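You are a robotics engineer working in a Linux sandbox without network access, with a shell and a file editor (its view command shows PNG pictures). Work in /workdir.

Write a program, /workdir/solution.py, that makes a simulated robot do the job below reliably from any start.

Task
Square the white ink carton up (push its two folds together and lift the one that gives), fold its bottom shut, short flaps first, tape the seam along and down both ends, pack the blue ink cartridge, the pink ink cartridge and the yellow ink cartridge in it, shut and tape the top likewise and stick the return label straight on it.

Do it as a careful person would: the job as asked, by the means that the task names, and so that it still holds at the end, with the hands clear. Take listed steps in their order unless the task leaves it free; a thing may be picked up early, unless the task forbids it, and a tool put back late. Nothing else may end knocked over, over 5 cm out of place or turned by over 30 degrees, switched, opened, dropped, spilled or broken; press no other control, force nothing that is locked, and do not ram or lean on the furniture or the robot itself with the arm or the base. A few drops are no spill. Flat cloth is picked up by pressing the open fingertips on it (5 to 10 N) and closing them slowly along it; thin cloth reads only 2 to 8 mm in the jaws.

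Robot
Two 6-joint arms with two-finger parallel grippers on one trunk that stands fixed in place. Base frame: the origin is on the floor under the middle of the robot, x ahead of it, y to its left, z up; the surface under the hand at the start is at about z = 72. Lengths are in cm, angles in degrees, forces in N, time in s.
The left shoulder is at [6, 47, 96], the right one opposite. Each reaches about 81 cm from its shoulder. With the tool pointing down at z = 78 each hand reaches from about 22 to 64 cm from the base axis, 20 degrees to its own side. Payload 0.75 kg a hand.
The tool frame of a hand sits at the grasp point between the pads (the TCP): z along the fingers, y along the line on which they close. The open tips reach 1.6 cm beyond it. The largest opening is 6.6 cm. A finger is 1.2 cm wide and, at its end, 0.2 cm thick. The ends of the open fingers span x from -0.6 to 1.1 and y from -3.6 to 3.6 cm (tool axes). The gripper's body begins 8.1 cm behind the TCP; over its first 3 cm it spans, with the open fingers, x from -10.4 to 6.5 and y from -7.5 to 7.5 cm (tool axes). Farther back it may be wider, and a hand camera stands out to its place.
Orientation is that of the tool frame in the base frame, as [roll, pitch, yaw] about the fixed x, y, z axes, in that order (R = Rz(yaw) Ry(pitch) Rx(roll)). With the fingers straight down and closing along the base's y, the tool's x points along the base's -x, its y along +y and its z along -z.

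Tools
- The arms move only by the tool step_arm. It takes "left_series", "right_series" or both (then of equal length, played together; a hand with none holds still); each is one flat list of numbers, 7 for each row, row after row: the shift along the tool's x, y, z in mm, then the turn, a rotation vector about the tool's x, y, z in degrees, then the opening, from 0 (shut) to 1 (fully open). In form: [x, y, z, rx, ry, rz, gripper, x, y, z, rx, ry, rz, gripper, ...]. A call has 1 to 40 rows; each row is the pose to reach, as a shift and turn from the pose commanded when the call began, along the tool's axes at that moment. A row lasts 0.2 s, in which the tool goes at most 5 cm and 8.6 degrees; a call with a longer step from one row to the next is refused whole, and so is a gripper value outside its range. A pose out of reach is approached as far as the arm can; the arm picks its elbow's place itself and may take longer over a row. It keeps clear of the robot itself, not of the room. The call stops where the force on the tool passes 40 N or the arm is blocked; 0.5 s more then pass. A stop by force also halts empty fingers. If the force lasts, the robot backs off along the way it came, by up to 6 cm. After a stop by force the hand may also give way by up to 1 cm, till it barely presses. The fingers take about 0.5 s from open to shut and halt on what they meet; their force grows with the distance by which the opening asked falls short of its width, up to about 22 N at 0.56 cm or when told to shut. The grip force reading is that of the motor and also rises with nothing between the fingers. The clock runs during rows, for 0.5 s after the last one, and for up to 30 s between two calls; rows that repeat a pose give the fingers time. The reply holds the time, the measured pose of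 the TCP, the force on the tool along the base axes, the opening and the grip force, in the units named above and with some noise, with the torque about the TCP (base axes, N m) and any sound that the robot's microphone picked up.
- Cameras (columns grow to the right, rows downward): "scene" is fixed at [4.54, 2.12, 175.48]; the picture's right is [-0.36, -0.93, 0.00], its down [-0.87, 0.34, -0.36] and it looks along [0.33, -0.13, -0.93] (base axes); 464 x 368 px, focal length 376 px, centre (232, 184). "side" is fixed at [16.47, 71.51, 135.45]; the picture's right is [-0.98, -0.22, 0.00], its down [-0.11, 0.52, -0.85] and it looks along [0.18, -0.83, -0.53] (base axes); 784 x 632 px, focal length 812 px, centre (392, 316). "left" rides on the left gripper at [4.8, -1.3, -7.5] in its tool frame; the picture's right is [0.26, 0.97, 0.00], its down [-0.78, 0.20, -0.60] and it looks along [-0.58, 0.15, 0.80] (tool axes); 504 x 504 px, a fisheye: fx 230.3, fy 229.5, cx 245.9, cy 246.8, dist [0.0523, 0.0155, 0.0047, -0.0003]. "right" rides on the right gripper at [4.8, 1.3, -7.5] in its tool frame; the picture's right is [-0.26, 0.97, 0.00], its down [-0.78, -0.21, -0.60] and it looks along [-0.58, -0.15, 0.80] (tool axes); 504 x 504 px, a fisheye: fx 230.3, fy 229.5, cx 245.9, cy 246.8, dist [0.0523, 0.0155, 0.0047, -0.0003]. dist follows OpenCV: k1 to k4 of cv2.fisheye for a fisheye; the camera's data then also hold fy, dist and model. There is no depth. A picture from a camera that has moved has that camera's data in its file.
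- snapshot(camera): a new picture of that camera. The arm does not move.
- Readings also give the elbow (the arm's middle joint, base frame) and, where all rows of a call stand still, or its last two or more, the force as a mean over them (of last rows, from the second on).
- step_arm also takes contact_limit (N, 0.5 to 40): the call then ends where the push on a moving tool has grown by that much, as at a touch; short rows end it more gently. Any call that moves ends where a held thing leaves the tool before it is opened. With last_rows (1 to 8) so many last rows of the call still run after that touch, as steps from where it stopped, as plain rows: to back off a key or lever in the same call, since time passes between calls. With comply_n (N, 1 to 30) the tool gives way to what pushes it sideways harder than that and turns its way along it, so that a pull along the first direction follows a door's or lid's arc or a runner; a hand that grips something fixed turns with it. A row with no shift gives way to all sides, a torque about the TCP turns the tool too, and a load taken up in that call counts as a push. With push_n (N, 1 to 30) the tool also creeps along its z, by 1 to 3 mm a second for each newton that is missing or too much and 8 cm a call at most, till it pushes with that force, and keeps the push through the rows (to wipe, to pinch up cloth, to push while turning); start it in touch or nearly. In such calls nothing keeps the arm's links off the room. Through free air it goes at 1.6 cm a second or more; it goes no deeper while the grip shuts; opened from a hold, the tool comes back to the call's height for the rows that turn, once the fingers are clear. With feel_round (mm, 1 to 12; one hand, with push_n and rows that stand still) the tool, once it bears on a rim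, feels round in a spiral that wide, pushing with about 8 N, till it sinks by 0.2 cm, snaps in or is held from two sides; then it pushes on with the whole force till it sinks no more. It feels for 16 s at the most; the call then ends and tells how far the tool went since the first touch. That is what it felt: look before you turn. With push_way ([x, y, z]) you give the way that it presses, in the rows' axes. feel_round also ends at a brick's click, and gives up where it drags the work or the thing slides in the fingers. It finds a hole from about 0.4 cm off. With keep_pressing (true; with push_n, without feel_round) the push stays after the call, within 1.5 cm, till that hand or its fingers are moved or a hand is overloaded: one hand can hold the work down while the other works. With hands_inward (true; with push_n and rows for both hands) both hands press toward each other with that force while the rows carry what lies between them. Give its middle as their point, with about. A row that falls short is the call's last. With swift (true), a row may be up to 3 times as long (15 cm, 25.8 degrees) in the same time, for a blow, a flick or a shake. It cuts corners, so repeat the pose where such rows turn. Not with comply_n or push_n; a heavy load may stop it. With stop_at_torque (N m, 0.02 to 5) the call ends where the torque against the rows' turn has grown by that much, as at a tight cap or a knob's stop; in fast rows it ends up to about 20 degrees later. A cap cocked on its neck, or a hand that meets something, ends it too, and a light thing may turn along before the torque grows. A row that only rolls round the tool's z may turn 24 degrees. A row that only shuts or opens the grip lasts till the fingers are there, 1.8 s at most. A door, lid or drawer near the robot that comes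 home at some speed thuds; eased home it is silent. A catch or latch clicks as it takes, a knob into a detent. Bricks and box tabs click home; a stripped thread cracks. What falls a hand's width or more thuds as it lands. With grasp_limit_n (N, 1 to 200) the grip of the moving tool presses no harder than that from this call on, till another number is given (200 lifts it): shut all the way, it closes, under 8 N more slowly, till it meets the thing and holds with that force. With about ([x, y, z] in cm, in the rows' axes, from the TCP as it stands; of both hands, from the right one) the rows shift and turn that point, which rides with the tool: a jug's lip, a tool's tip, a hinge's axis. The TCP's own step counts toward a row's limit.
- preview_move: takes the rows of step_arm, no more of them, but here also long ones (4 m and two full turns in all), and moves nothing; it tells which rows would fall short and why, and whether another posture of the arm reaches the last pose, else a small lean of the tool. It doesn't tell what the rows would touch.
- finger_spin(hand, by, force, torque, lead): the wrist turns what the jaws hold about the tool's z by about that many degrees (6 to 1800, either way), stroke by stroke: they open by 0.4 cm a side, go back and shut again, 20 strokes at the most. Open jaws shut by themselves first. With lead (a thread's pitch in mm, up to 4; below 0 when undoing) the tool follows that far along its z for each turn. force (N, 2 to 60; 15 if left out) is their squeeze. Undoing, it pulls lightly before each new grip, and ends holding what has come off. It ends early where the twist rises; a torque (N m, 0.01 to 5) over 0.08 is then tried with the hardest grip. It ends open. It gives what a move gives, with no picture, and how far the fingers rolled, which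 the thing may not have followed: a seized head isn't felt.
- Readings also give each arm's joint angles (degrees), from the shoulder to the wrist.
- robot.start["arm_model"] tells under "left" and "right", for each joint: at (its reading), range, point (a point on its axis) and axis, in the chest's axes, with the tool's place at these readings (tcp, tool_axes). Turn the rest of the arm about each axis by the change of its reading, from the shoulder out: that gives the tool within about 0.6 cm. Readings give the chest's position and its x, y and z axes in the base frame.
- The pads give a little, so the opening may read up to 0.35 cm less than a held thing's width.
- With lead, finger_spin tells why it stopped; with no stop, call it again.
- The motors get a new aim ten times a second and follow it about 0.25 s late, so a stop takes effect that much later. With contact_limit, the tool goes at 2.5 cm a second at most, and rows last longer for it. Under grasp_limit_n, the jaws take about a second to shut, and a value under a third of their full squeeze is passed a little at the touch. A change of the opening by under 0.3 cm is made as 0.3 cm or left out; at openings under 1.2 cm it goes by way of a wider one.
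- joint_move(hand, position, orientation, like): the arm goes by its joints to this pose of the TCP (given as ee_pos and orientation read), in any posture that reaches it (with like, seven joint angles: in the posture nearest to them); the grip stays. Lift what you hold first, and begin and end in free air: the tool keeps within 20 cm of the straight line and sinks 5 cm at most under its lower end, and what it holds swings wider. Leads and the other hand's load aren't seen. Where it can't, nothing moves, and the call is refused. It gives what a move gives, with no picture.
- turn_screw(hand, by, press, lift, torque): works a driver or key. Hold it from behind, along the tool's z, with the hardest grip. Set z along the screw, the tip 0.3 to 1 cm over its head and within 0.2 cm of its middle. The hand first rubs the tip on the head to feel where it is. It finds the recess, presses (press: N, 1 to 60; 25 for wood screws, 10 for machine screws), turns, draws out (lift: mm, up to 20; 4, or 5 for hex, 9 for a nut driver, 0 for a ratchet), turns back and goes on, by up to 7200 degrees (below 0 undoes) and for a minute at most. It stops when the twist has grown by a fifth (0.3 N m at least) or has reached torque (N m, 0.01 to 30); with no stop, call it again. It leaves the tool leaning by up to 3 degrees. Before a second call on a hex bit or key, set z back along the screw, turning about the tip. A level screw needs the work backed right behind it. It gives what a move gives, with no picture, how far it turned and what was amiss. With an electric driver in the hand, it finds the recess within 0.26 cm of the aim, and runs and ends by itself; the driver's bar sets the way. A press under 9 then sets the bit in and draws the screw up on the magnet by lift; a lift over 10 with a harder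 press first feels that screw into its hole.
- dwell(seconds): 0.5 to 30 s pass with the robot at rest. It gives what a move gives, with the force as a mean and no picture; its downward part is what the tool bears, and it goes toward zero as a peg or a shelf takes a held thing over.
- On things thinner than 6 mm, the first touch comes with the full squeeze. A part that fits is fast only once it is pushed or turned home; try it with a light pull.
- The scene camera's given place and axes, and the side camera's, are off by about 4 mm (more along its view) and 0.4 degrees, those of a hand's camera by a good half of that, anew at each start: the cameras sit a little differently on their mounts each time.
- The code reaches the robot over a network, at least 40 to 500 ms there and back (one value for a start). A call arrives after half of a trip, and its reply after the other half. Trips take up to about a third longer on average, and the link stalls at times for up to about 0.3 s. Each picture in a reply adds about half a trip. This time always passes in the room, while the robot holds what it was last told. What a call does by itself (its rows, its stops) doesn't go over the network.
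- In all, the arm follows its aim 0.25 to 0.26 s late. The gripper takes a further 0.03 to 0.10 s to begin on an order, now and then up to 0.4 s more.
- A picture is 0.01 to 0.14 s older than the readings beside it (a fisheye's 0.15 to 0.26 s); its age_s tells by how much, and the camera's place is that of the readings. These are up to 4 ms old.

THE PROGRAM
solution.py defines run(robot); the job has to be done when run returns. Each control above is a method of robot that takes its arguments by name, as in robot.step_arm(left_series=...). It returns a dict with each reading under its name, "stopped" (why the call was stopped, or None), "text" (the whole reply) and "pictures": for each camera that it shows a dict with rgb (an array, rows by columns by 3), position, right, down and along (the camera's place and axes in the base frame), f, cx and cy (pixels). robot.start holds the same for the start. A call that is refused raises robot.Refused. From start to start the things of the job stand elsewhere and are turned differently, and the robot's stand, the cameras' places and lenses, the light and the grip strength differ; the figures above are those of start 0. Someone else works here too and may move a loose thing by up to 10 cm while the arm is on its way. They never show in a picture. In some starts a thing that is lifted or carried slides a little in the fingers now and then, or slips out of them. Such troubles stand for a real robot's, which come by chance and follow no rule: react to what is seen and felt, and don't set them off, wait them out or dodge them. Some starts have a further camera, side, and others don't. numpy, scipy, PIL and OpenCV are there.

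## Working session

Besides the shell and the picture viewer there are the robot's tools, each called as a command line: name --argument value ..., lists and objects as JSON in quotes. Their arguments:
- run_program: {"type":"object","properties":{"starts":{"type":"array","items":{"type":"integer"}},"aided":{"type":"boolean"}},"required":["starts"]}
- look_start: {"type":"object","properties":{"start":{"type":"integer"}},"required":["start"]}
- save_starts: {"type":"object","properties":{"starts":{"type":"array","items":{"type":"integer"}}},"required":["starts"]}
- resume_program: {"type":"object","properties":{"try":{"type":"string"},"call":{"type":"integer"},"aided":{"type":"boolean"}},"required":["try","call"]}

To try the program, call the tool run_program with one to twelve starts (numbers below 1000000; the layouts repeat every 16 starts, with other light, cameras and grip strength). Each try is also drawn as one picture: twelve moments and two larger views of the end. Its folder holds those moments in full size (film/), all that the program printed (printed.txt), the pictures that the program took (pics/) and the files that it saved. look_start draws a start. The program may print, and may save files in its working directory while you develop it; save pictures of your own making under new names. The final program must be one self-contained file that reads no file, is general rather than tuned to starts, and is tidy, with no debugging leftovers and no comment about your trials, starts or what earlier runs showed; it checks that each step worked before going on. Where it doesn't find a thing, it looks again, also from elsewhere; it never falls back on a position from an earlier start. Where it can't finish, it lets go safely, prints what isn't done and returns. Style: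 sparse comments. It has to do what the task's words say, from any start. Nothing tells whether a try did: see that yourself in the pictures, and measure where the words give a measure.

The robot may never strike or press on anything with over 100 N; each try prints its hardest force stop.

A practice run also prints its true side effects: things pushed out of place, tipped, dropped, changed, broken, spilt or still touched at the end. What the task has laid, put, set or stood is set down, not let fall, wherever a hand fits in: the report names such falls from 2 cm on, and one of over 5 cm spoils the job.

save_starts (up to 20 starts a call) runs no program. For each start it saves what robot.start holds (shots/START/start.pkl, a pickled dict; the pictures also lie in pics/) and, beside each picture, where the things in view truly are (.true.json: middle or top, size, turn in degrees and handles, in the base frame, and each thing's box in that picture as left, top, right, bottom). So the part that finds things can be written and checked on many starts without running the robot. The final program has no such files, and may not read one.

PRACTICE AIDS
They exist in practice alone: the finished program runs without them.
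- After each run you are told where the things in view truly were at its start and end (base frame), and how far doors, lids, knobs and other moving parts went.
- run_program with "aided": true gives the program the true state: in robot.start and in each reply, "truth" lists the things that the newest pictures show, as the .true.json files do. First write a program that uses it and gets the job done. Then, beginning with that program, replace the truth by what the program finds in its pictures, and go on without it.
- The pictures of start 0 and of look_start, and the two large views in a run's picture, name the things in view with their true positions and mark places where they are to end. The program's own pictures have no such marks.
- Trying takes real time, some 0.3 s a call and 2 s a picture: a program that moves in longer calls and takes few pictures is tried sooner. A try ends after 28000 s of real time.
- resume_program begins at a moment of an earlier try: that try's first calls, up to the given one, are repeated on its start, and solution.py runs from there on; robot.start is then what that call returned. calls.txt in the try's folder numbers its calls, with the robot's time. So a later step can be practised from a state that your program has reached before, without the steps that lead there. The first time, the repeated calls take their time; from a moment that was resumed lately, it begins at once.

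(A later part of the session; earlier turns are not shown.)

```bash
cd /workdir; cat dev/lib.py dev/rig.py
```

```text
import collections
import itertools
import math
import re

import cv2
import numpy as np
from scipy.optimize import least_squares
from scipy.spatial.transform import Rotation

HANDS = ('left', 'right')
X, Y, Z = np.eye(3)
TABLE = 72.
TIP = np.array([0.35, 0, 1.6])


def unit(v):
    v = np.asarray(v, float)
    return v / np.linalg.norm(v)


def from_rotvec(v):
    return cv2.Rodrigues(np.radians(np.asarray(v, float)))[0]


def rot(axis, degrees):
    return from_rotvec(unit(axis) * degrees)


def rotvec(R):
    return Rotation.from_matrix(R).as_rotvec(degrees=True)


def pose(p=(0, 0, 0), R=np.eye(3)):
    T = np.eye(4)
    T[:3, :3], T[:3, 3] = R, p
    return T


def nudge(x):
    return pose(x[:3], from_rotvec(x[3:6]))


def inverse(T):
    return pose(-T[:3, :3].T @ T[:3, 3], T[:3, :3].T)


def apply(T, points):
    return np.asarray(points, float) @ T[:3, :3].T + T[:3, 3]


def shifted(T, d):
    return pose(T[:3, 3] + d, T[:3, :3])


def aim(z, x):
    """Tool axes with the fingers along z and the tool's x as near to x as can be."""
    z = unit(z)
    x = unit(np.asarray(x, float) - z * np.dot(x, z))
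    return np.column_stack([x, np.cross(z, x), z])


def blend(A, B, s):
    turn = rotvec(A[:3, :3].T @ B[:3, :3])
    return pose(A[:3, 3] + s * (B[:3, 3] - A[:3, 3]), A[:3, :3] @ from_rotvec(s * turn))


def gap(A, B):
    alike = ((A[:3, :3] * B[:3, :3]).sum() - 1) / 2
    return np.linalg.norm(A[:3, 3] - B[:3, 3]), math.degrees(math.acos(min(1, max(-1, alike))))


def sin(degrees):
    return math.sin(math.radians(degrees))


def cos(degrees):
    return math.cos(math.radians(degrees))


def heading(v):
    return math.degrees(math.atan2(v[1], v[0]))


def placed(x, y, z, yaw):
    return pose([x, y, z], rot(Z, yaw))


def wrap(degrees, period=360):
    return (degrees + period / 2) % period - period / 2


UPPER, FORE, HAND, CRANK = 30.59, 30.0, 19.97, 11.23
LIMITS = np.array([[-175, 175], [-104, 70], [2, 178], [-175, 175], [-105, 126], [-175, 175]], float)
TOOL_AT_ZERO = np.array([[0, 0, 1], [0, 1, 0], [-1, 0, 0]], float)
SHOULDER = {'left': np.array([6., 47, 96]), 'right': np.array([6., -47, 96])}
MIRROR = {'left': np.array([-1, 1, 1, -1, 1, -1]), 'right': np.ones(6)}


def chain(hand, q):
    """The tool's pose, and each joint's point and axis."""
    R0 = rot(Z, q[0])
    s = SHOULDER[hand]
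    elbow = s + R0 @ rot(Y, q[1] + CRANK) @ Z * UPPER
    R2 = R0 @ rot(Y, q[1] + q[2] - 90)
    wrist = elbow + R2 @ X * FORE
    R3 = R2 @ rot(X, q[3])
    R5 = R3 @ rot(Y, q[4]) @ rot(X, q[5])
    points = np.array([s, s, elbow, wrist, wrist, wrist])
    axes = np.array([Z, R0 @ Y, R0 @ Y, R2 @ X, R3 @ Y, R5 @ X])
    return pose(wrist + R5 @ X * HAND, R5 @ TOOL_AT_ZERO), points, axes


def postures(hand, T):
    """Joint angles for poses, with the wrist bent either way, and the reach to spare in cm."""
    w = T[..., :3, 3] - HAND * T[..., :3, 2] - SHOULDER[hand]
    waist, d = np.arctan2(w[..., 1], w[..., 0]), np.linalg.norm(w, axis=-1)
    rise, spare = np.arcsin(w[..., 2] / d), UPPER + FORE - d
    corner = lambda a, b: np.arccos(np.clip((a * a + d * d - b * b) / (2 * a * d), -1, 1))
    shoulder = math.pi / 2 - rise - corner(UPPER, FORE) - math.radians(CRANK)
    slope = corner(FORE, UPPER) - rise
    fore = Rotation.from_euler('ZY', np.column_stack([waist.ravel(), slope.ravel()])).as_matrix()
    M = fore.reshape(*d.shape, 3, 3).swapaxes(-1, -2) @ T[..., :3, :3] @ TOOL_AT_ZERO.T
    q = np.degrees(np.stack([waist, shoulder, slope + math.pi / 2 - shoulder, np.arctan2(M[..., 1, 0], -M[..., 2, 0]),
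                             np.arccos(np.clip(M[..., 0, 0], -1, 1)), np.arctan2(M[..., 0, 1], M[..., 0, 2])], -1))
    return np.stack([q, wrap(q * [1, 1, 1, 1, -1, 1] + [0, 0, 0, 180, 0, 180])]), spare


def solve_joints(hand, T, near):
    return min(near + wrap(postures(hand, T)[0] - near), key=lambda q: np.abs(q - near).sum())


class Camera:
    def __init__(self, picture):
        self.rgb = picture.get('rgb')
        axes = np.column_stack([picture['right'], picture['down'], picture['along']])
        self.T = pose(picture['position'], Rotation.from_matrix(axes).as_matrix())
        self.focal = np.array([picture['f'], picture.get('fy', picture['f'])])
        self.centre = np.array([picture['cx'], picture['cy']])
        self.dist = np.array(picture['dist']) if picture.get('model') == 'fisheye' else None

    def bent(self, angle):
        return angle * (1 + sum(k * angle**(2 * i + 2) for i, k in enumerate(self.dist)))

    def project(self, points):
        p = apply(inverse(self.T), points)
        if self.dist is None:
            return p[..., :2] / p[..., 2:] * self.focal + self.centre
        r = np.maximum(np.linalg.norm(p[..., :2], axis=-1, keepdims=True), 1e-9)
        return p[..., :2] / r * self.bent(np.arctan2(r, p[..., 2:])) * self.focal + self.centre

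    def rays(self, pixels):
        u = (np.asarray(pixels, float) - self.centre) / self.focal
        r = np.maximum(np.linalg.norm(u, axis=-1, keepdims=True), 1e-9)
        if self.dist is None:
            angle = np.arctan(r)
        else:
            table = np.linspace(0, 1.7, 400)
            angle = np.interp(r, self.bent(table), table)
        return np.concatenate([u / r * np.sin(angle), np.cos(angle)], -1) @ self.T[:3, :3].T

    def on_plane(self, pixels, point, normal=Z):
        d = self.rays(pixels)
        o = self.T[:3, 3]
        return o + d * (np.dot(np.asarray(point) - o, normal) / (d @ normal))[..., None]

    def sample(self, points, image=None):
        uv = self.project(points).astype(np.float32)
        return cv2.remap(self.rgb if image is None else image, uv[..., 0], uv[..., 1], cv2.INTER_LINEAR)


NOTHING = np.zeros((0, 3))
SOFTNESS = np.array([0.33, 0.29, 0.16, 0.8, 0.5, 3])


def toward(azimuth, tilt, roll=0):
    """Fingers leaning from straight down toward an azimuth; at roll 0 the housing is on top."""
    return rot(Z, azimuth) @ rot(Y, -tilt) @ np.diag([-1., 1, -1]) @ rot(Z, roll)


def tip_pose(p, R, point=TIP):
    return pose(np.asarray(p, float) - R @ point, R)


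def strain(hand, paths, near):
    """How badly an arm follows each of some paths of poses, and the joint angles to begin with."""
    Q, spare = postures(hand, paths)
    cost = (overrun(Q, 8) + 0.1 * overrun(Q, 30)).sum(-1).max(-1) / 3 + np.maximum(0, 25 - np.abs(Q[..., 4])).max(-1) / 15
    cost += (3 * np.maximum(0, 1.5 - spare) + 0.1 * np.maximum(0, 5 - spare)).max(-1)
    cost += 20 * (np.abs(np.diff(Q, axis=-2)) > 150).any((-1, -2)) + np.abs(Q[..., 0, :] - near).sum(-1) / 1000
    side = cost.argmin(0)
    return cost.min(0), np.where(side[..., None], Q[1, ..., 0, :], Q[0, ..., 0, :])


def best_joints(hand, path, near):
    """Joint angles for the first of some poses, in the posture that serves them all."""
    path = path if isinstance(path, list) else [path]
    return strain(hand, np.array([blend(A, B, s) for A, B in zip(path, path[1:]) for s in (0, 0.25, 0.5, 0.75)] + path[-1:]), near)[1]


def choose(rig, options, make, boxes, opening=0, spared=4, dislike=None, margin=1.5, cargo=None):
    """The option whose paths of poses suit the arms best and leave the hands most room, and what it costs."""
    options = list(options)
    made = [make(*option) for option in options]
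    paths = {hand: np.array([path[hand] for path in made]) for hand in made[0]}
    cost = sum(strain(hand, P, rig.arms[hand].aim)[0] for hand, P in paths.items())
    cost = cost + [dislike(*option) if dislike else 0 for option in options]
    skin = hull(opening, spared) if cargo is None else np.vstack([hull(opening, spared), cargo])
    best, least = 0, math.inf
    for batch in np.array_split(np.argsort(cost), math.ceil(len(cost) / 30)):
        if cost[batch[0]] >= least:
            break
        total = cost[batch]
        for P in paths.values():
            points = skin @ P[batch, :, :3, :3].swapaxes(-1, -2) + P[batch, :, None, :3, 3]
            room = np.array([clearance(points, box).min(-1) for box in boxes])
            total = total + np.maximum(0, margin - room).max(0) + 3 * np.maximum(0, 0.4 - room).sum(0)
        if total.min() < least:
            best, least = batch[total.argmin()], total.min()
    explain(rig, make, options[best], least, made[best], boxes, skin)  #D
    return options[best], least


def overrun(q, margin=0):
    return np.maximum(0, np.maximum(LIMITS[:, 0] + margin - q, q - LIMITS[:, 1] + margin))


class Arm:
    def __init__(self, hand):
        self.hand = hand
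        self.offset, self.bias = np.zeros(6), np.zeros(6)
        self.mount = np.eye(4)
        self.grip = 1.
        self.point, self.push = TIP, np.zeros(3)
        self.load_at, self.load = TIP, 0.
        self.cargo = NOTHING

    def read(self, reply):
        get = lambda key: reply[f'{self.hand}_{key}']
        self.reading = pose(get('ee_pos'), Rotation.from_euler('xyz', get('orientation'), degrees=True).as_matrix())
        self.angles = np.delete(get('joint angles'), 2) * MIRROR[self.hand]
        self.opening, self.force = get('opening'), np.array(get('force'))

    def restart(self):
        self.sent, self.aim, self.push = self.reading.copy(), self.q, np.zeros(3)

    @property
    def q(self):
        return self.angles + self.offset

    @property
    def at(self):
        return chain(self.hand, self.q)[0] @ inverse(chain(self.hand, self.angles)[0]) @ self.reading

    @property
    def goal(self):
        return chain(self.hand, self.aim)[0]

    @property
    def tip(self):
        return apply(self.at, TIP)

    @property
    def lag(self):
        return apply(self.goal, TIP) - self.tip

    def boxes(self):
        tool, points, _ = chain(self.hand, self.q)
        links = [span([-4, -4, -3], [4, 4, 33], pose(a, aim(b - a, Y))) for a, b in zip(points[1:3], points[2:4])]
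        return hand_boxes(tool) + links

    def command(self, q, sense, push):
        """The pose to ask for, so that the joints get to q against friction, droop, load and push."""
        T, points, axes = chain(self.hand, q)
        moments = np.cross(apply(T, self.point) - points, push) + np.cross(apply(T, self.load_at) - points, self.load * Z)
        give = SOFTNESS * (moments * axes).sum(1) / 100
        lever = np.linalg.norm((apply(T, [0, 0, -8]) - SHOULDER[self.hand])[:2]) / 30
        friction = np.array([0.15, 0.15 + 0.55 * lever, 0.39, 0.18, 0.25, 0.18])
        droop = np.array([-0.1, 0.85 - 0.8 * lever, -0.1, 0, 0, 0])
        return chain(self.hand, q - self.offset + self.bias + droop + give + sense * friction)[0]


class Rig:
    def __init__(self, robot):
        self.robot = robot
        self.arms = {hand: Arm(hand) for hand in HANDS}
        self.left, self.right = self.arms.values()
        self.scene_fix = np.eye(4)
        self.things, self.held, self.doubted, self.home = {}, None, None, None
        self.sounds, self.count = [], collections.Counter()
        self.read(robot.start)
        for arm in self.arms.values():
            arm.restart()

    def read(self, reply):
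        self.reply = reply
        self.sounds += re.findall(r'heard:(.*)', reply['text'])
        for arm in self.arms.values():
            arm.read(reply)
        return reply

    def plan(self, goals, speed, turn):
        """Joint rows through lists of goals: poses are reached in a line, joint angles by the joints."""
        rows = [{hand: self.arms[hand].aim for hand in goals}]
        for k in range(max(map(len, goals.values()))):
            first = rows[-1]
            ends = {hand: path[min(k, len(path) - 1)] for hand, path in goals.items()}
            starts = {hand: chain(hand, q)[0] for hand, q in first.items()}
            done, stride = 0., 1.
            while done < 1 - 1e-9:
                stride = min(stride * 1.5, 1 - done)
                for _ in range(12):
                    row, load = {}, 0
                    for hand, end in ends.items():
                        last, s = rows[-1][hand], done + stride
                        if end.ndim == 1:
                            row[hand] = first[hand] + s * (end - first[hand])
                        else:
                            row[hand] = solve_joints(hand, blend(starts[hand], end, s), last)
                        shift, angle = gap(chain(hand, last)[0], chain(hand, row[hand])[0])
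                        load = max(load, shift / speed, angle / turn, np.abs(row[hand] - last).max() / 13)
                    if load <= 1:
                        break
                    stride *= max(0.3, 0.97 / load)
                done += stride
                rows.append(row)
        return rows

    def go(self, speed=2.5, turn=6., hold=2, grip=None, ease=False, push=None, options=None, **goals):
        """Moves one hand or both; tells whether all of the way was gone. With ease the jaws move in step with it."""
        rows = self.plan({hand: g if isinstance(g, list) else [g] for hand, g in goals.items()}, speed, turn)
        arms, moving = [self.arms[hand] for hand in goals], len(rows) - 1
        changes = [(push or {}).get(arm.hand, arm.push) - arm.push for arm in arms]
        ramp = max(1, math.ceil(np.linalg.norm(changes, axis=1).max() / 4))
        rows += [rows[-1]] * (max(0, ramp - moving) + max(1, 2 * hold))
        senses, steps = np.zeros((len(arms), 6)), []
        for k, (last, row) in enumerate(zip(rows, rows[1:]), 1):
            senses = np.clip(senses + [(row[hand] - last[hand]) / 0.12 for hand in goals], -1, 1) * (k < len(rows) - 1)
            steps.append([])
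            for arm, sense, change in zip(arms, senses, changes):
                force = arm.push + change * min(1, k / ramp)
                opening = np.interp(k if ease else moving, [0, moving], [arm.grip, (grip or {}).get(arm.hand, arm.grip)])
                steps[-1].append((arm.command(row[arm.hand], sense, force), row[arm.hand], force, opening))
        return self.play(arms, steps, options or {})

    def play(self, arms, steps, options):
        """Sends steps of pose, joints, push and opening; goes on after stops that only tell of jaws losing touch."""
        for _ in range(12):
            rows, last = [], [arm.sent for arm in arms]
            for step in steps:
                parts = 1 + int(np.max([np.divide(gap(T, end[0]), [4.8, 8.4]) for T, end in zip(last, step)]))
                rows += [[(blend(T, end[0], (i + 1) / parts), *end[1:]) for T, end in zip(last, step)] for i in range(parts)]
                last = [end[0] for end in step]
            series = {}
            for arm, column in zip(arms, zip(*rows[:40])):
                moves = [(inverse(arm.sent) @ T, opening) for T, _, _, opening in column]
                series[arm.hand + '_series'] = [round(float(v), 4) for D, opening in moves for v in (*D[:3, 3] * 10, *rotvec(D[:3, :3]), opening)]
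            reply = self.read(self.robot.step_arm(**series, **options))
            short = re.search(r'out of reach.*?row (\d+)', reply['text'])
            slipped = re.search(r'stopped in row (\d+).*held thing left', reply['text'])
            done = int((slipped or short)[1]) if slipped or short else min(40, len(rows))
            for arm, reached in zip(arms, rows[done - 1]):
                arm.sent, arm.aim, arm.push, arm.grip = reached
                if reply['stopped']:
                    arm.restart()
                elif np.abs(arm.q - arm.aim).max() > 25:
                    arm.aim = solve_joints(arm.hand, arm.goal, arm.q)
            if short or reply['stopped'] and not slipped:
                return False
            steps = rows[max(0, done - 2):] if slipped or reply['stopped'] else rows[done:]
            if not steps:
                return True
        return False

    def swing(self, grip=None, speed=3.5, **goals):
        """Goes by the joints, round what is in the way, to joint angles, a pose or the first of some poses."""
        ends = {hand: g if np.shape(g) == (6,) else best_joints(hand, g, self.arms[hand].aim) for hand, g in goals.items()}
        paths = {}
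        for hand, end in ends.items():
            other = self.arms[HANDS[hand == 'left']]
            boxes = self.room()
            for q in (other.aim, ends.get(other.hand, other.aim)):
                boxes += hand_boxes(chain(other.hand, q)[0])
            paths[hand] = route(self.arms[hand], end, boxes)
        if max(map(len, paths.values())) == 1:
            return self.go(grip=grip, speed=speed, turn=7.5, **paths)
        return self.go(grip=grip, speed=speed, turn=7.5, **{hand: path if len(path) > 1 else list(np.linspace(self.arms[hand].aim, path[0], 4)[1:])
                                                            for hand, path in paths.items()})

    def boxes(self, *but):
        return [thing.box() for name, thing in self.things.items() if name not in (*but, self.held)]

    def room(self, *but):
        return FURNITURE + self.boxes(*but)

    def wait(self, seconds):
        self.read(self.robot.dwell(seconds=seconds))

    def heard(self, sound):
        """How often a sound was heard since last asked."""
        count = sum(len(re.findall(r'\b' + sound, line)) for line in self.sounds)
        self.sounds = [line.replace(sound, '') for line in self.sounds]
        return count

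    def jaws(self, wait=3, options=None, **openings):
        return self.go(hold=wait, grip=openings, options=options, **{hand: self.arms[hand].aim for hand in openings})

    def learn(self, *hands):
        """In free air: takes what the joints still lack as their bias."""
        for hand in hands:
            arm = self.arms[hand]
            lack = arm.aim - arm.q
            arm.bias += lack
            arm.aim = arm.q.copy()

    def picture(self, camera):
        return self.placed(camera, self.robot.snapshot(camera=camera)['pictures'][camera])

    def placed(self, name, picture):
        camera = Camera(picture)
        camera.name = name
        if name in HANDS:
            arm = self.arms[name]
            camera.angles = arm.angles
            camera.in_hand = inverse(chain(name, arm.angles)[0]) @ camera.T
            camera.T = chain(name, arm.q)[0] @ arm.mount @ camera.in_hand
        else:
            camera.T = camera.T @ self.scene_fix
        return camera


def hull(opening, spared=0):
    """Points on the surface of a hand, in its tool frame, save for so many cm of the fingertips."""
    points = [[0.35 + edge * (0.55 + 0.32 * back), side * (3.3 * opening + 0.2 + 0.38 * back), 1.6 - back]
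              for back in np.arange(spared, 7.5, 1.2) for edge in (-1, 0, 1) for side in (-1, 1)]
    return np.vstack([points, *[box_points(box, 2.2) for box in HAND_PARTS]])


def clearance(points, box):
    frame, half = box
    outside = np.abs(apply(inverse(frame), points)) - half
    return (np.linalg.norm(np.maximum(outside, 0), axis=-1) + np.minimum(outside.max(-1), 0)).min(-1)


def span(low, high, frame=np.eye(4)):
    low, high = np.asarray(low, float), np.asarray(high, float)
    return frame @ pose((low + high) / 2), (high - low) / 2


def box_points(box, step=4):
    frame, half = box
    grid = np.meshgrid(*[np.linspace(-h, h, 1 + math.ceil(2 * h / step)) for h in half])
    points = np.stack(grid, -1).reshape(-1, 3)
    return apply(frame, points[(np.abs(points) > half - 1e-6).any(1)])


FURNITURE = [span([-35, -70, 76.5], [15, 70, 83.5]), span([0, -150, 0], [150, 150, TABLE])]
HAND_PARTS = [span([-2.7, -7.6, -10.2], [2, 7.6, -7.4]), span([-11, -2.2, -13.5], [-4, 2.2, -9]), span([4.3, -2.2, -10], [6.5, 2.2, -7]),
              span([-2, -2, -22], [2, 2, -12])]
HAND_BOXES = [span([-2, -4, -7], [2.5, 4, 1.6]), span([-11, -7.5, -14], [6.5, 7.5, -7]), span([-3, -3, -25], [3, 3, -14])]


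def hand_boxes(T):
    return [(T @ frame, half) for frame, half in HAND_BOXES]


def bodies(hand, Q, points):
    """Where points of a hand, and its forearm, are at many sets of joint angles."""
    Q = np.atleast_2d(Q)
    turned = lambda axes, *angles: Rotation.from_euler(axes, np.column_stack(angles), degrees=True).as_matrix()
    elbow = SHOULDER[hand] + turned('ZY', Q[:, 0], Q[:, 1] + CRANK)[..., 2] * UPPER
    fore = turned('ZY', Q[:, 0], Q[:, 1] + Q[:, 2] - 90)
    tool = fore @ turned('XYX', *Q[:, 3:].T) @ TOOL_AT_ZERO
    tcp = elbow + fore[..., 0] * FORE + tool[..., 2] * HAND
    sleeve = np.array([[x, y, z] for x in (12, 18, 24, 30) for y in (-2.5, 2.5) for z in (-2.5, 2.5)])
    return np.concatenate([points @ tool.transpose(0, 2, 1) + tcp[:, None], sleeve @ fore.transpose(0, 2, 1) + elbow[:, None]], 1)


def route(arm, end, boxes, margin=2.5):
    """Joint angles by way of which an arm gets to others with the most room."""
    start, points = arm.aim, np.vstack([hull(arm.grip)[::2], arm.cargo])
    room = lambda P: np.array([clearance(P, box) for box in boxes])
    rims = bodies(arm.hand, [start, end], points)
    at_rims = room(rims)

    def lack(path):
        Q = np.vstack([np.linspace(a, b, 2 + int(np.abs(b - a).max() / 5)) for a, b in zip([start, *path], path)])
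        P = bodies(arm.hand, Q, points)
        away = np.linalg.norm(P[:, None] - rims, axis=-1).max(-1)
        needed = np.minimum(margin, (at_rims[:, None] - 0.3 + 0.1 * away).min(-1))
        return (needed - room(P)).max()

    random = np.random.default_rng(0)
    best, least = [end], lack([end])
    for reach in (8, 16, 28, 45):
        vias = start + (end - start) * random.uniform([0, 0.5], [0.5, 1], (50, 2))[..., None]
        vias += reach * (random.normal(size=(50, 2, 6)) * [0.5, 0.4, 0.5, 0.3, 0.6, 0.3] + [0, -0.8, 0, 0, 0, 0])
        paths = [[*np.clip(via, LIMITS[:, 0] + 8, LIMITS[:, 1] - 8), end] for via in vias]
        for path in sorted(paths, key=lambda path: np.abs(np.diff([start, *path], axis=0)).max(1).sum()):
            if least <= 0:
                return best
            if (found := lack(path)) < least:
                best, least = path, found
    print('  !! no route', arm.hand, least)  #D
    return best
```

```bash
cd /workdir; cat dev/calib.py dev/see.py dev/find.py
```

```text
PARKED = {'left': np.array([12., -30, 112, 0, 85, 0]), 'right': np.array([-12., -30, 112, 0, 85, 0])}
SURVEY = [(-7, -15, 128, 0, 55, -100), (0, -5, 125, 45, 55, -90), (15, 5, 118, 55, 50, -20), (28, 2, 118, 30, 35, 40),
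          (36, 22, 71, 0, 92, 115), (42, 8, 100, 0, 55, 10), (48, 4, 118, -50, 50, 70), (22, -15, 128, -35, 60, 125)]
GRAIN_SCALE = 6
GRAIN_GRID = np.dstack(np.meshgrid(np.arange(16, 92, 1 / GRAIN_SCALE), np.arange(-76, 76, 1 / GRAIN_SCALE), TABLE, indexing='ij'))
FINGER_CORNERS = np.array([[0.9, -3.3, 1.6], [0.9, 3.3, 1.6]])


def blur(image, sigma):
    return cv2.GaussianBlur(image, (0, 0), sigma)


def is_wood(rgb):
    hue, saturation, value = cv2.split(cv2.cvtColor(rgb, cv2.COLOR_RGB2HSV))
    return (hue > 11) & (hue < 33) & (saturation > 75) & (value > 50)


def grain(camera):
    """The table's grain as seen from straight above, and where it is seen."""
    image = camera.sample(GRAIN_GRID)
    mask = cv2.morphologyEx(is_wood(image).astype(np.uint8), cv2.MORPH_CLOSE, np.ones((3, 3)))
    mask = cv2.erode(mask, np.ones((7, 7))).astype(np.float32)
    rays = camera.T[:3, 3] - GRAIN_GRID
    mask *= rays[..., 2] / (rays**2).sum(2) * camera.focal[0] > 2
    smooth = lambda a, sigma: blur(a * mask, sigma) / (blur(mask, sigma) + 1e-3)
    shade = np.log(image[..., :2].astype(np.float32).sum(2) + 20)
    bands = smooth(shade, 1) - smooth(shade, 6)
    return bands / np.sqrt(smooth(bands**2, 12) + 1e-5) * mask, mask


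def match_grain(view, chart, half, search):
    """Places in a view, the same places in the chart, and weights that are low along the grain."""
    found = []
    padded = np.pad(chart[0], search)
    for i in range(half, view[0].shape[0] - half, 20):
        for j in range(half, view[0].shape[1] - half, 20):
            patch = np.s_[i - half:i + half + 1, j - half:j + half + 1]
            if view[1][patch].mean() < 0.6 or chart[1][patch].mean() < 0.5:
                continue
            region = padded[i - half:i + half + 1 + 2 * search, j - half:j + half + 1 + 2 * search]
            scores = cv2.matchTemplate(region, view[0][patch], cv2.TM_CCORR_NORMED)
            _, top, _, (v, u) = cv2.minMaxLoc(scores)
            if top < 0.35 or min(u, v) == 0 or max(u, v) == 2 * search:
                continue
            n = scores[u - 1:u + 2, v - 1:v + 2]
            cross = (n[0, 0] + n[2, 2] - n[0, 2] - n[2, 0]) / 4
            curvature = -np.array([[n[0, 1] + n[2, 1] - 2 * top, cross], [cross, n[1, 0] + n[1, 2] - 2 * top]])
            sharp, axes = np.linalg.eigh(curvature)
            if sharp[0] > 1e-6:
                d = np.linalg.solve(curvature, [(n[2, 1] - n[0, 1]) / 2, (n[1, 2] - n[1, 0]) / 2]).clip(-1, 1)
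                d = np.append(d + [u - search, v - search], 0) / GRAIN_SCALE
                found.append((GRAIN_GRID[i, j], GRAIN_GRID[i, j] + d, (axes * (sharp / sharp[1])**0.75) @ axes.T * top))
    return [np.array(column) for column in zip(*found)]


def finger_corners(views):
    """The pixels of the open fingers' corners: they are what stays dark in all views."""
    bright = np.max([view.rgb.max(2) for view in views], 0).astype(np.float32)
    found = []
    for corner in FINGER_CORNERS:
        u, v = views[0].project(apply(views[0].T @ inverse(views[0].in_hand), corner)).round().astype(int)
        window = cv2.resize(bright[v - 25:v + 25, u - 25:u + 25], None, fx=4, fy=4)
        rows, columns = np.nonzero(window < np.percentile(window, [8, 60]).mean())
        k = np.argmax(-np.sign(corner[1]) * columns - 1.5 * rows)
        found.append((np.array([columns[k], rows[k]]) + 0.5) / 4 - 0.5 + [u - 25, v - 25])
    return np.array(found)


def fit_arms(scene, views):
    """Joint offsets, camera mounts and the scene camera's error that make all views of the grain agree."""
    scale = np.r_[[0.4] * 6, np.tile(np.r_[[1] * 3, [3] * 3, [0.25] * 6], 2)]
    corners = {hand: finger_corners([view for view in views if view.name == hand]) for hand in HANDS}
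    given = scene.T

    def place(u):
        x = u * scale
        arms = {hand: (p[:6], nudge(p[6:])) for hand, p in zip(HANDS, x[6:].reshape(2, 12))}
        scene.T = given @ nudge(x)
        for view in views:
            view.tool = chain(view.name, view.angles + arms[view.name][0])[0]
            view.T = view.tool @ arms[view.name][1] @ view.in_hand
        return arms

    def residuals(u):
        place(u)
        errors = [np.einsum('nij,nj->ni', weights, (view.on_plane(seen, Z * TABLE) - scene.on_plane(charted, Z * TABLE))[:, :2]).ravel() / spread
                  for view, seen, charted, weights in pairs]
        for hand in HANDS:
            view = next(view for view in views if view.name == hand)
            errors += [(view.project(apply(view.tool, FINGER_CORNERS)) - corners[hand]).ravel() / 3] * 12
        return np.concatenate(errors + [u / 2] * 4)

    u = np.zeros(len(scale))
    for half, search, spread in ((30, 40, 1.), (30, 18, 0.4), (22, 7, 0.25), (20, 3, 0.2)):
        chart, pairs = grain(scene), []
        for view in views:
            found = match_grain(grain(view), chart, half, search)
            if found:
                pairs.append((view, view.project(found[0]), scene.project(found[1]), found[2]))
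        u = least_squares(residuals, u, loss='cauchy', max_nfev=15).x
        arms = place(u)
    counts = {hand: sum(len(p[1]) for p in pairs if p[0].name == hand) for hand in HANDS}
    good = min(counts.values()) > 100 and np.median(np.abs(residuals(u))) * spread < 0.05
    print(counts, np.median(np.abs(residuals(u))) * spread, (u * scale)[:6], '\n', (u * scale)[6:].reshape(2, 12))
    place(u)
    return good, arms, inverse(given) @ scene.T


def calibrate(rig):
    rig.go(**PARKED, grip={'left': 1, 'right': 1}, speed=4, hold=1)
    scene, views = rig.picture('scene'), []
    for angles in SURVEY:
        rig.go(**{hand: angles * MIRROR[hand] for hand in HANDS}, speed=4, hold=1)
        views += [rig.picture(hand) for hand in HANDS]
    good, arms, rig.scene_fix = fit_arms(scene, views)
    for hand, arm in rig.arms.items():
        arm.offset, arm.mount = arms[hand]
        arm.aim = arm.aim + arm.offset
    return good


def ramp(values, low, high):
    return np.clip((values - low) / (high - low), 0, 1).astype(np.float32)


def corners(box):
    frame, half = box
    return apply(frame, half * list(itertools.product((-1, 1), repeat=3)))


def disc(x, y, radius, *heights):
    return np.array([[x + radius * cos(a), y + radius * sin(a), z] for a in range(0, 360, 12) for z in heights])


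def outline(camera, solids):
    """Points on the joint outline of convex solids, and points just ahead of them, as weights on all their corners."""
    points, total = np.vstack(solids), sum(map(len, solids))
    view = apply(inverse(camera.T), points)
    flat, pixels = (1000 * view[:, :2] / view[:, 2:]).astype(np.float32), camera.project(points)
    firsts = np.cumsum([0, *map(len, solids)])
    hulls = [first + cv2.convexHull(flat[first:last], returnPoints=False).ravel() for first, last in zip(firsts, firsts[1:])]
    here, ahead = [], []
    for rim in hulls:
        for i, j in zip(rim, np.roll(rim, -1)):
            count = round(np.linalg.norm(pixels[i] - pixels[j]) / 2.5)
            a, b = np.eye(1, total, i)[0], np.eye(1, total, j)[0]
            for t in (np.arange(count) + 0.5) / max(count, 1):
                p = (a + t * (b - a)) @ view
                if all(other is rim or cv2.pointPolygonTest(flat[other], tuple(1000 * p[:2] / p[2]), True) < -1 for other in hulls):
                    here.append(a + t * (b - a))
                    ahead.append(a + (t + 0.01) * (b - a))
    return np.array(here), np.array(ahead)


def fit_outline(camera, likeness, solids, start, spread, searches=(6, 3, 2, 2)):
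    """Adjusts the numbers that place some solids till these cover what is bright; gives also the share of outline found."""
    x = start = np.asarray(start, float)
    for search in searches:
        here, ahead = outline(camera, solids(x))
        seen = lambda weights, x: camera.project(weights @ np.vstack(solids(x)))
        pixels = seen(here, x)
        normals = (seen(ahead, x) - pixels) @ [[0, -1], [1, 0]]
        normals /= np.linalg.norm(normals, axis=1, keepdims=True)
        steps = np.arange(-search - 1.5, search + 1.6, 0.25)
        across = (pixels[:, None] + steps[:, None] * normals[:, None]).astype(np.float32)
        profiles = cv2.remap(likeness, across[..., 0], across[..., 1], cv2.INTER_LINEAR, borderValue=math.nan)
        drops = np.nan_to_num(sum(profiles[:, k:k - 12] - profiles[:, 12 - k:len(steps) - k] for k in range(5)) / 5)
        best = (drops * (1 - 0.25 * (steps[6:-6] / search)**2)).argmax(1)
        weights = ramp(drops.max(1), 0.15, 0.5)
        targets = pixels + steps[6 + best, None] * normals
        errors = lambda x: ((seen(here, x) - targets) * normals).sum(1)
        x = least_squares(lambda x: np.r_[weights * errors(x), *[(x - start) / spread / 3] * 9], x, loss='cauchy', f_scale=search / 4, x_scale=spread, max_nfev=12).x
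    return x, np.mean(weights * (np.abs(errors(x)) < 1.2))


def coolness(camera):
    """High for blue, zero for grey and low for wood and tape; unknown outside a fisheye's circle."""
    r, g, b = cv2.split(blur(camera.rgb.astype(np.float32), 0.7))
    ratio = (b - r) / (b + r + 15)
    if camera.dist is not None:
        ratio[np.hypot(*(np.indices(r.shape) - camera.centre[::-1, None, None])) > camera.bent(1.09) * camera.focal[1]] = math.nan
    return ratio


def rounded(box, radius):
    frame, half = box
    return np.vstack([corners((frame, half - radius * (1 - unit(way)))) for way in itertools.product((0, 1), repeat=3) if any(way)])


ROLLER = 1.2
GUN_BLUE = [rounded(span([-29.4, 2.16, -1.4], [-16.35, 4.3, 1.5]), 0.4), disc(-10.54, 5.95, 3.67, 2.52)]
GUN_TAPE = np.vstack([disc(0, 0, ROLLER, -2.4, 2.4), disc(-10.54, 5.95, 5.35, -2.4, 2.4)])


def see_held_gun(rig):
    """The gun's frame, which lies in its roller, in the tool's; the handle turns, slides and twists between the pads."""
    camera, tool = rig.picture('right'), rig.right.at
    hold = lambda x: pose([0.35, x[1], 0.5], rot(Y, x[2]) @ rot(Z, x[3]) @ rot(X, x[4] + 180)) @ pose([-x[0], -3.25, 1.65])
    solids, likeness = lambda x: [apply(tool @ hold(x), part) for part in GUN_BLUE], coolness(camera)
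    x, share = max((fit_outline(camera, likeness, solids, [-19.2, 0, droop, 0, -2.5], [0.5, 0.2, 10, 3, 1], (40, 25, 12, 6, 3, 2))
                    for droop in (-44, -34, -20)), key=lambda fit: fit[1])
    rig.fitted = np.r_[x, share]
    return hold(x)


def see_roller(rig, hold):
    """By how much the roller, hovering over the carton, lies off its reckoned place, in the gun's frame."""
    camera, gun = rig.picture('scene'), rig.right.at @ hold
    near = np.hypot(*(np.indices(camera.rgb.shape[:2]) - camera.project(gun[:3, 3])[::-1, None, None])) < 20
    likeness = np.where(near, ramp(-coolness(camera), 0.08, 0.3), math.nan)
    x, share = fit_outline(camera, likeness, lambda x: [apply(gun, GUN_TAPE + [0, *x])], [0, 0], [1, 1], (7, 4, 2, 2))
    print('  roller seen', x, share)
    return np.array([0, *x])


def brush(pixels):
    return cv2.getStructuringElement(cv2.MORPH_ELLIPSE, (2 * pixels + 1,) * 2)


def grown(mask, pixels):
    return cv2.dilate(np.uint8(mask), brush(pixels)) > 0


def closed(image, pixels):
    return cv2.morphologyEx(np.float32(image), cv2.MORPH_CLOSE, brush(pixels))


def pixel_grid(camera):
    return np.dstack(np.indices(camera.rgb.shape[:2])[::-1])


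def render(camera, solids, origin, size):
    """The joint silhouette of convex solids in a window of a picture."""
    fine = 4 if max(size) < 200 else 2
    mask = np.zeros(size[::-1] * fine, np.uint8)
    for solid in solids:
        pixels = (camera.project(solid) - origin + 0.5) * fine - 0.5
        cv2.fillConvexPoly(mask, cv2.convexHull(np.int32(pixels.clip(-9999, 9999) * 16)), 255, shift=4)
    return blur(cv2.resize(mask, size, interpolation=cv2.INTER_AREA).astype(np.float32) / 255, 0.6)


def search(camera, seen, known, solids, x, reach):
    """Slides a guess (x, y and further numbers) to where its silhouette best covers what is seen."""
    middle = np.vstack(solids(x)).mean(0)
    pixel = camera.project(middle)
    half = int(np.abs(camera.project(np.vstack(solids(x))) - pixel).max()) + 7
    sigma = max(1.5, half / 20)
    shape = blur(render(camera, solids(x), pixel - half, np.full(2, 2 * half + 1)), sigma)
    slid = lambda image, kernel: cv2.filter2D(image, -1, kernel, borderType=cv2.BORDER_CONSTANT)
    near = render(camera, [disc(*middle[:2], reach, middle[2])], 0, np.array(seen.shape[::-1])) > 0.5
    _, score, _, best = cv2.minMaxLoc(2 * slid(blur(seen * known, sigma), shape) - slid(known, shape**2), np.uint8(near))
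    return score, x + np.r_[(camera.on_plane(best, middle) - middle)[:2], 0 * x[2:]]


def settle(camera, seen, known, solids, start, spread):
    """Adjusts the numbers that place some solids till these cover what is seen; gives the area explained and its share."""
    x = start
    for sigma in (3, 1.5, 0.7):
        pixels = camera.project(np.vstack(solids(x)))
        low, high = np.int32(np.clip([pixels.min(0) - 3 * sigma - 6, pixels.max(0) + 3 * sigma + 6], 0, seen.shape[::-1]))
        if min(high - low) < 8:
            return 0, 0, x
        window, stride = np.s_[low[1]:high[1], low[0]:high[0]], math.ceil(sigma)
        shape = lambda x: render(camera, solids(x), low, high - low)
        errors = lambda x: np.r_[stride * blur((shape(x) - seen[window]) * known[window], sigma)[::stride, ::stride].ravel(), (x - start) / spread]
        travel = [np.abs(camera.project(np.vstack(solids(x + step))) - pixels).max() for step in np.diag(spread)]
        steps, error = np.diag(spread * sigma / np.maximum(travel, sigma)), errors(x)
        for _ in range(8):
            slopes = np.column_stack([errors(x + step) - errors(x - step) for step in steps]) / 2
            move = np.linalg.lstsq(slopes, -error, rcond=None)[0]
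            trials = [x + part * move @ steps for part in (0, 0.4, 1, 2)]
            last, (error, x) = error @ error, min(zip(map(errors, trials), trials), key=lambda pair: pair[0] @ pair[0])
            if error @ error > 0.998 * last:
                break
    covered = shape(x)
    explained = (known[window] * covered * (2 * seen[window] - covered)).sum()
    return explained, explained / ((known[window] * covered**2).sum() + 0.05 * covered.sum() + 1), x


def from_above(camera):
    """A fisheye's picture as that of a plain camera which looks straight down."""
    plain = Camera({'position': camera.T[:3, 3], 'right': -Y, 'down': -X, 'along': -Z, 'f': 110, 'cx': 220, 'cy': 220, 'rgb': np.zeros((440, 440))})
    places = plain.on_plane(pixel_grid(plain), TABLE * Z)
    plain.name, plain.rgb = camera.name, camera.sample(places, blur(camera.rgb, 0.8))
    return plain, plain.rays(pixel_grid(plain)) @ camera.T[:3, 2] > cos(59)


WOOD = np.array([0.77, 0.58, 0.29])


class View:
    """A picture's pixels, sorted by colour; the table's wood tells what white is."""

    def __init__(self, camera):
        self.camera, self.valid = (camera, True) if camera.dist is None else from_above(camera)
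        rgb, self.rays = self.camera.rgb, self.camera.rays(pixel_grid(self.camera))
        white = np.median(camera.rgb[is_wood(camera.rgb)], 0) / WOOD
        r, g, b = cv2.split(blur(np.float32(rgb / np.where(rgb > 250, rgb.clip(1), white)), 0.5))
        hue, warmth = np.degrees(np.arctan2(3**0.5 * (g - b), 2 * r - g - b)), (r - b) / (r + b + 0.06) / 0.43
        self.bright = np.maximum(r, g).clip(b)
        strong = ramp((self.bright - np.minimum(r, g).clip(None, b)) / (self.bright + 0.1), 0.2, 0.4)
        near = lambda angle, width: strong * ramp(width - np.abs(wrap(hue - angle)), -3, 3)
        burnt = (rgb[..., 0] > 240) & (warmth < 1.1)
        self.tints = {'blue': near(205, 40), 'pink': near(335, 27), 'yellow': near(65 - 12 * (warmth - 1).clip(0), 21) * ~burnt}
        self.pale = 1 - ramp(warmth, 0.2, 0.8)

    def pixels(self, length):
        return round(length * self.camera.focal[0] / (self.camera.T[2, 3] - TABLE - 4))

    def past(self, boxes, margin=0.):
        """The pixels that look past some boxes."""
        clear = np.ones(self.pale.shape, bool)
        for frame, half in boxes:
            origin, rays = apply(inverse(frame), self.camera.T[:3, 3]), self.rays @ frame[:3, :3] + 1e-9
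            a, b = (-half - margin - origin) / rays, (half + margin - origin) / rays
            clear &= np.minimum(a, b).max(-1).clip(0) >= np.maximum(a, b).min(-1)
        return clear

    def free(self, rig, boxes):
        """The pixels in which the table, or a thing on it, is hidden neither by some boxes nor by an arm."""
        arms = [box for arm in rig.arms.values() for box in arm.boxes()]
        hidden = grown(~self.past(arms, 1.5) & (self.pale > 0.4) & (self.bright < 0.6), 2)
        return self.valid & ~self.past([rig.table]) & self.past(boxes, 0.5) & ~hidden

    def locate(self, seen, known, solids, starts, spread, reach):
        """The numbers that place a thing, and how well it fits there, up to 1; the first start is kept if it does about as well."""
        evidence, starts = (self.camera, np.float32(seen), np.float32(known), solids), np.array(starts, float)
        ranked = sorted((search(*evidence, x, reach) for x in starts), key=lambda pair: -pair[0])
        fits = [settle(*evidence, x, np.array(spread, float)) for x in (starts[0], *[x for _, x in ranked[:3]])]
        _, quality, x = max(fits, key=lambda fit: fit[0] * (1.04 if fit is fits[0] else 1))
        return x, quality


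def see_table(view):
    bare = ~grown((view.pale > 0.05) | (view.bright < 0.5), 2)
    low, high = np.percentile(view.camera.on_plane(pixel_grid(view.camera)[bare], TABLE * Z), [0.2, 99.8], 0)
    return span(low - 0.01 * Z, high)
```

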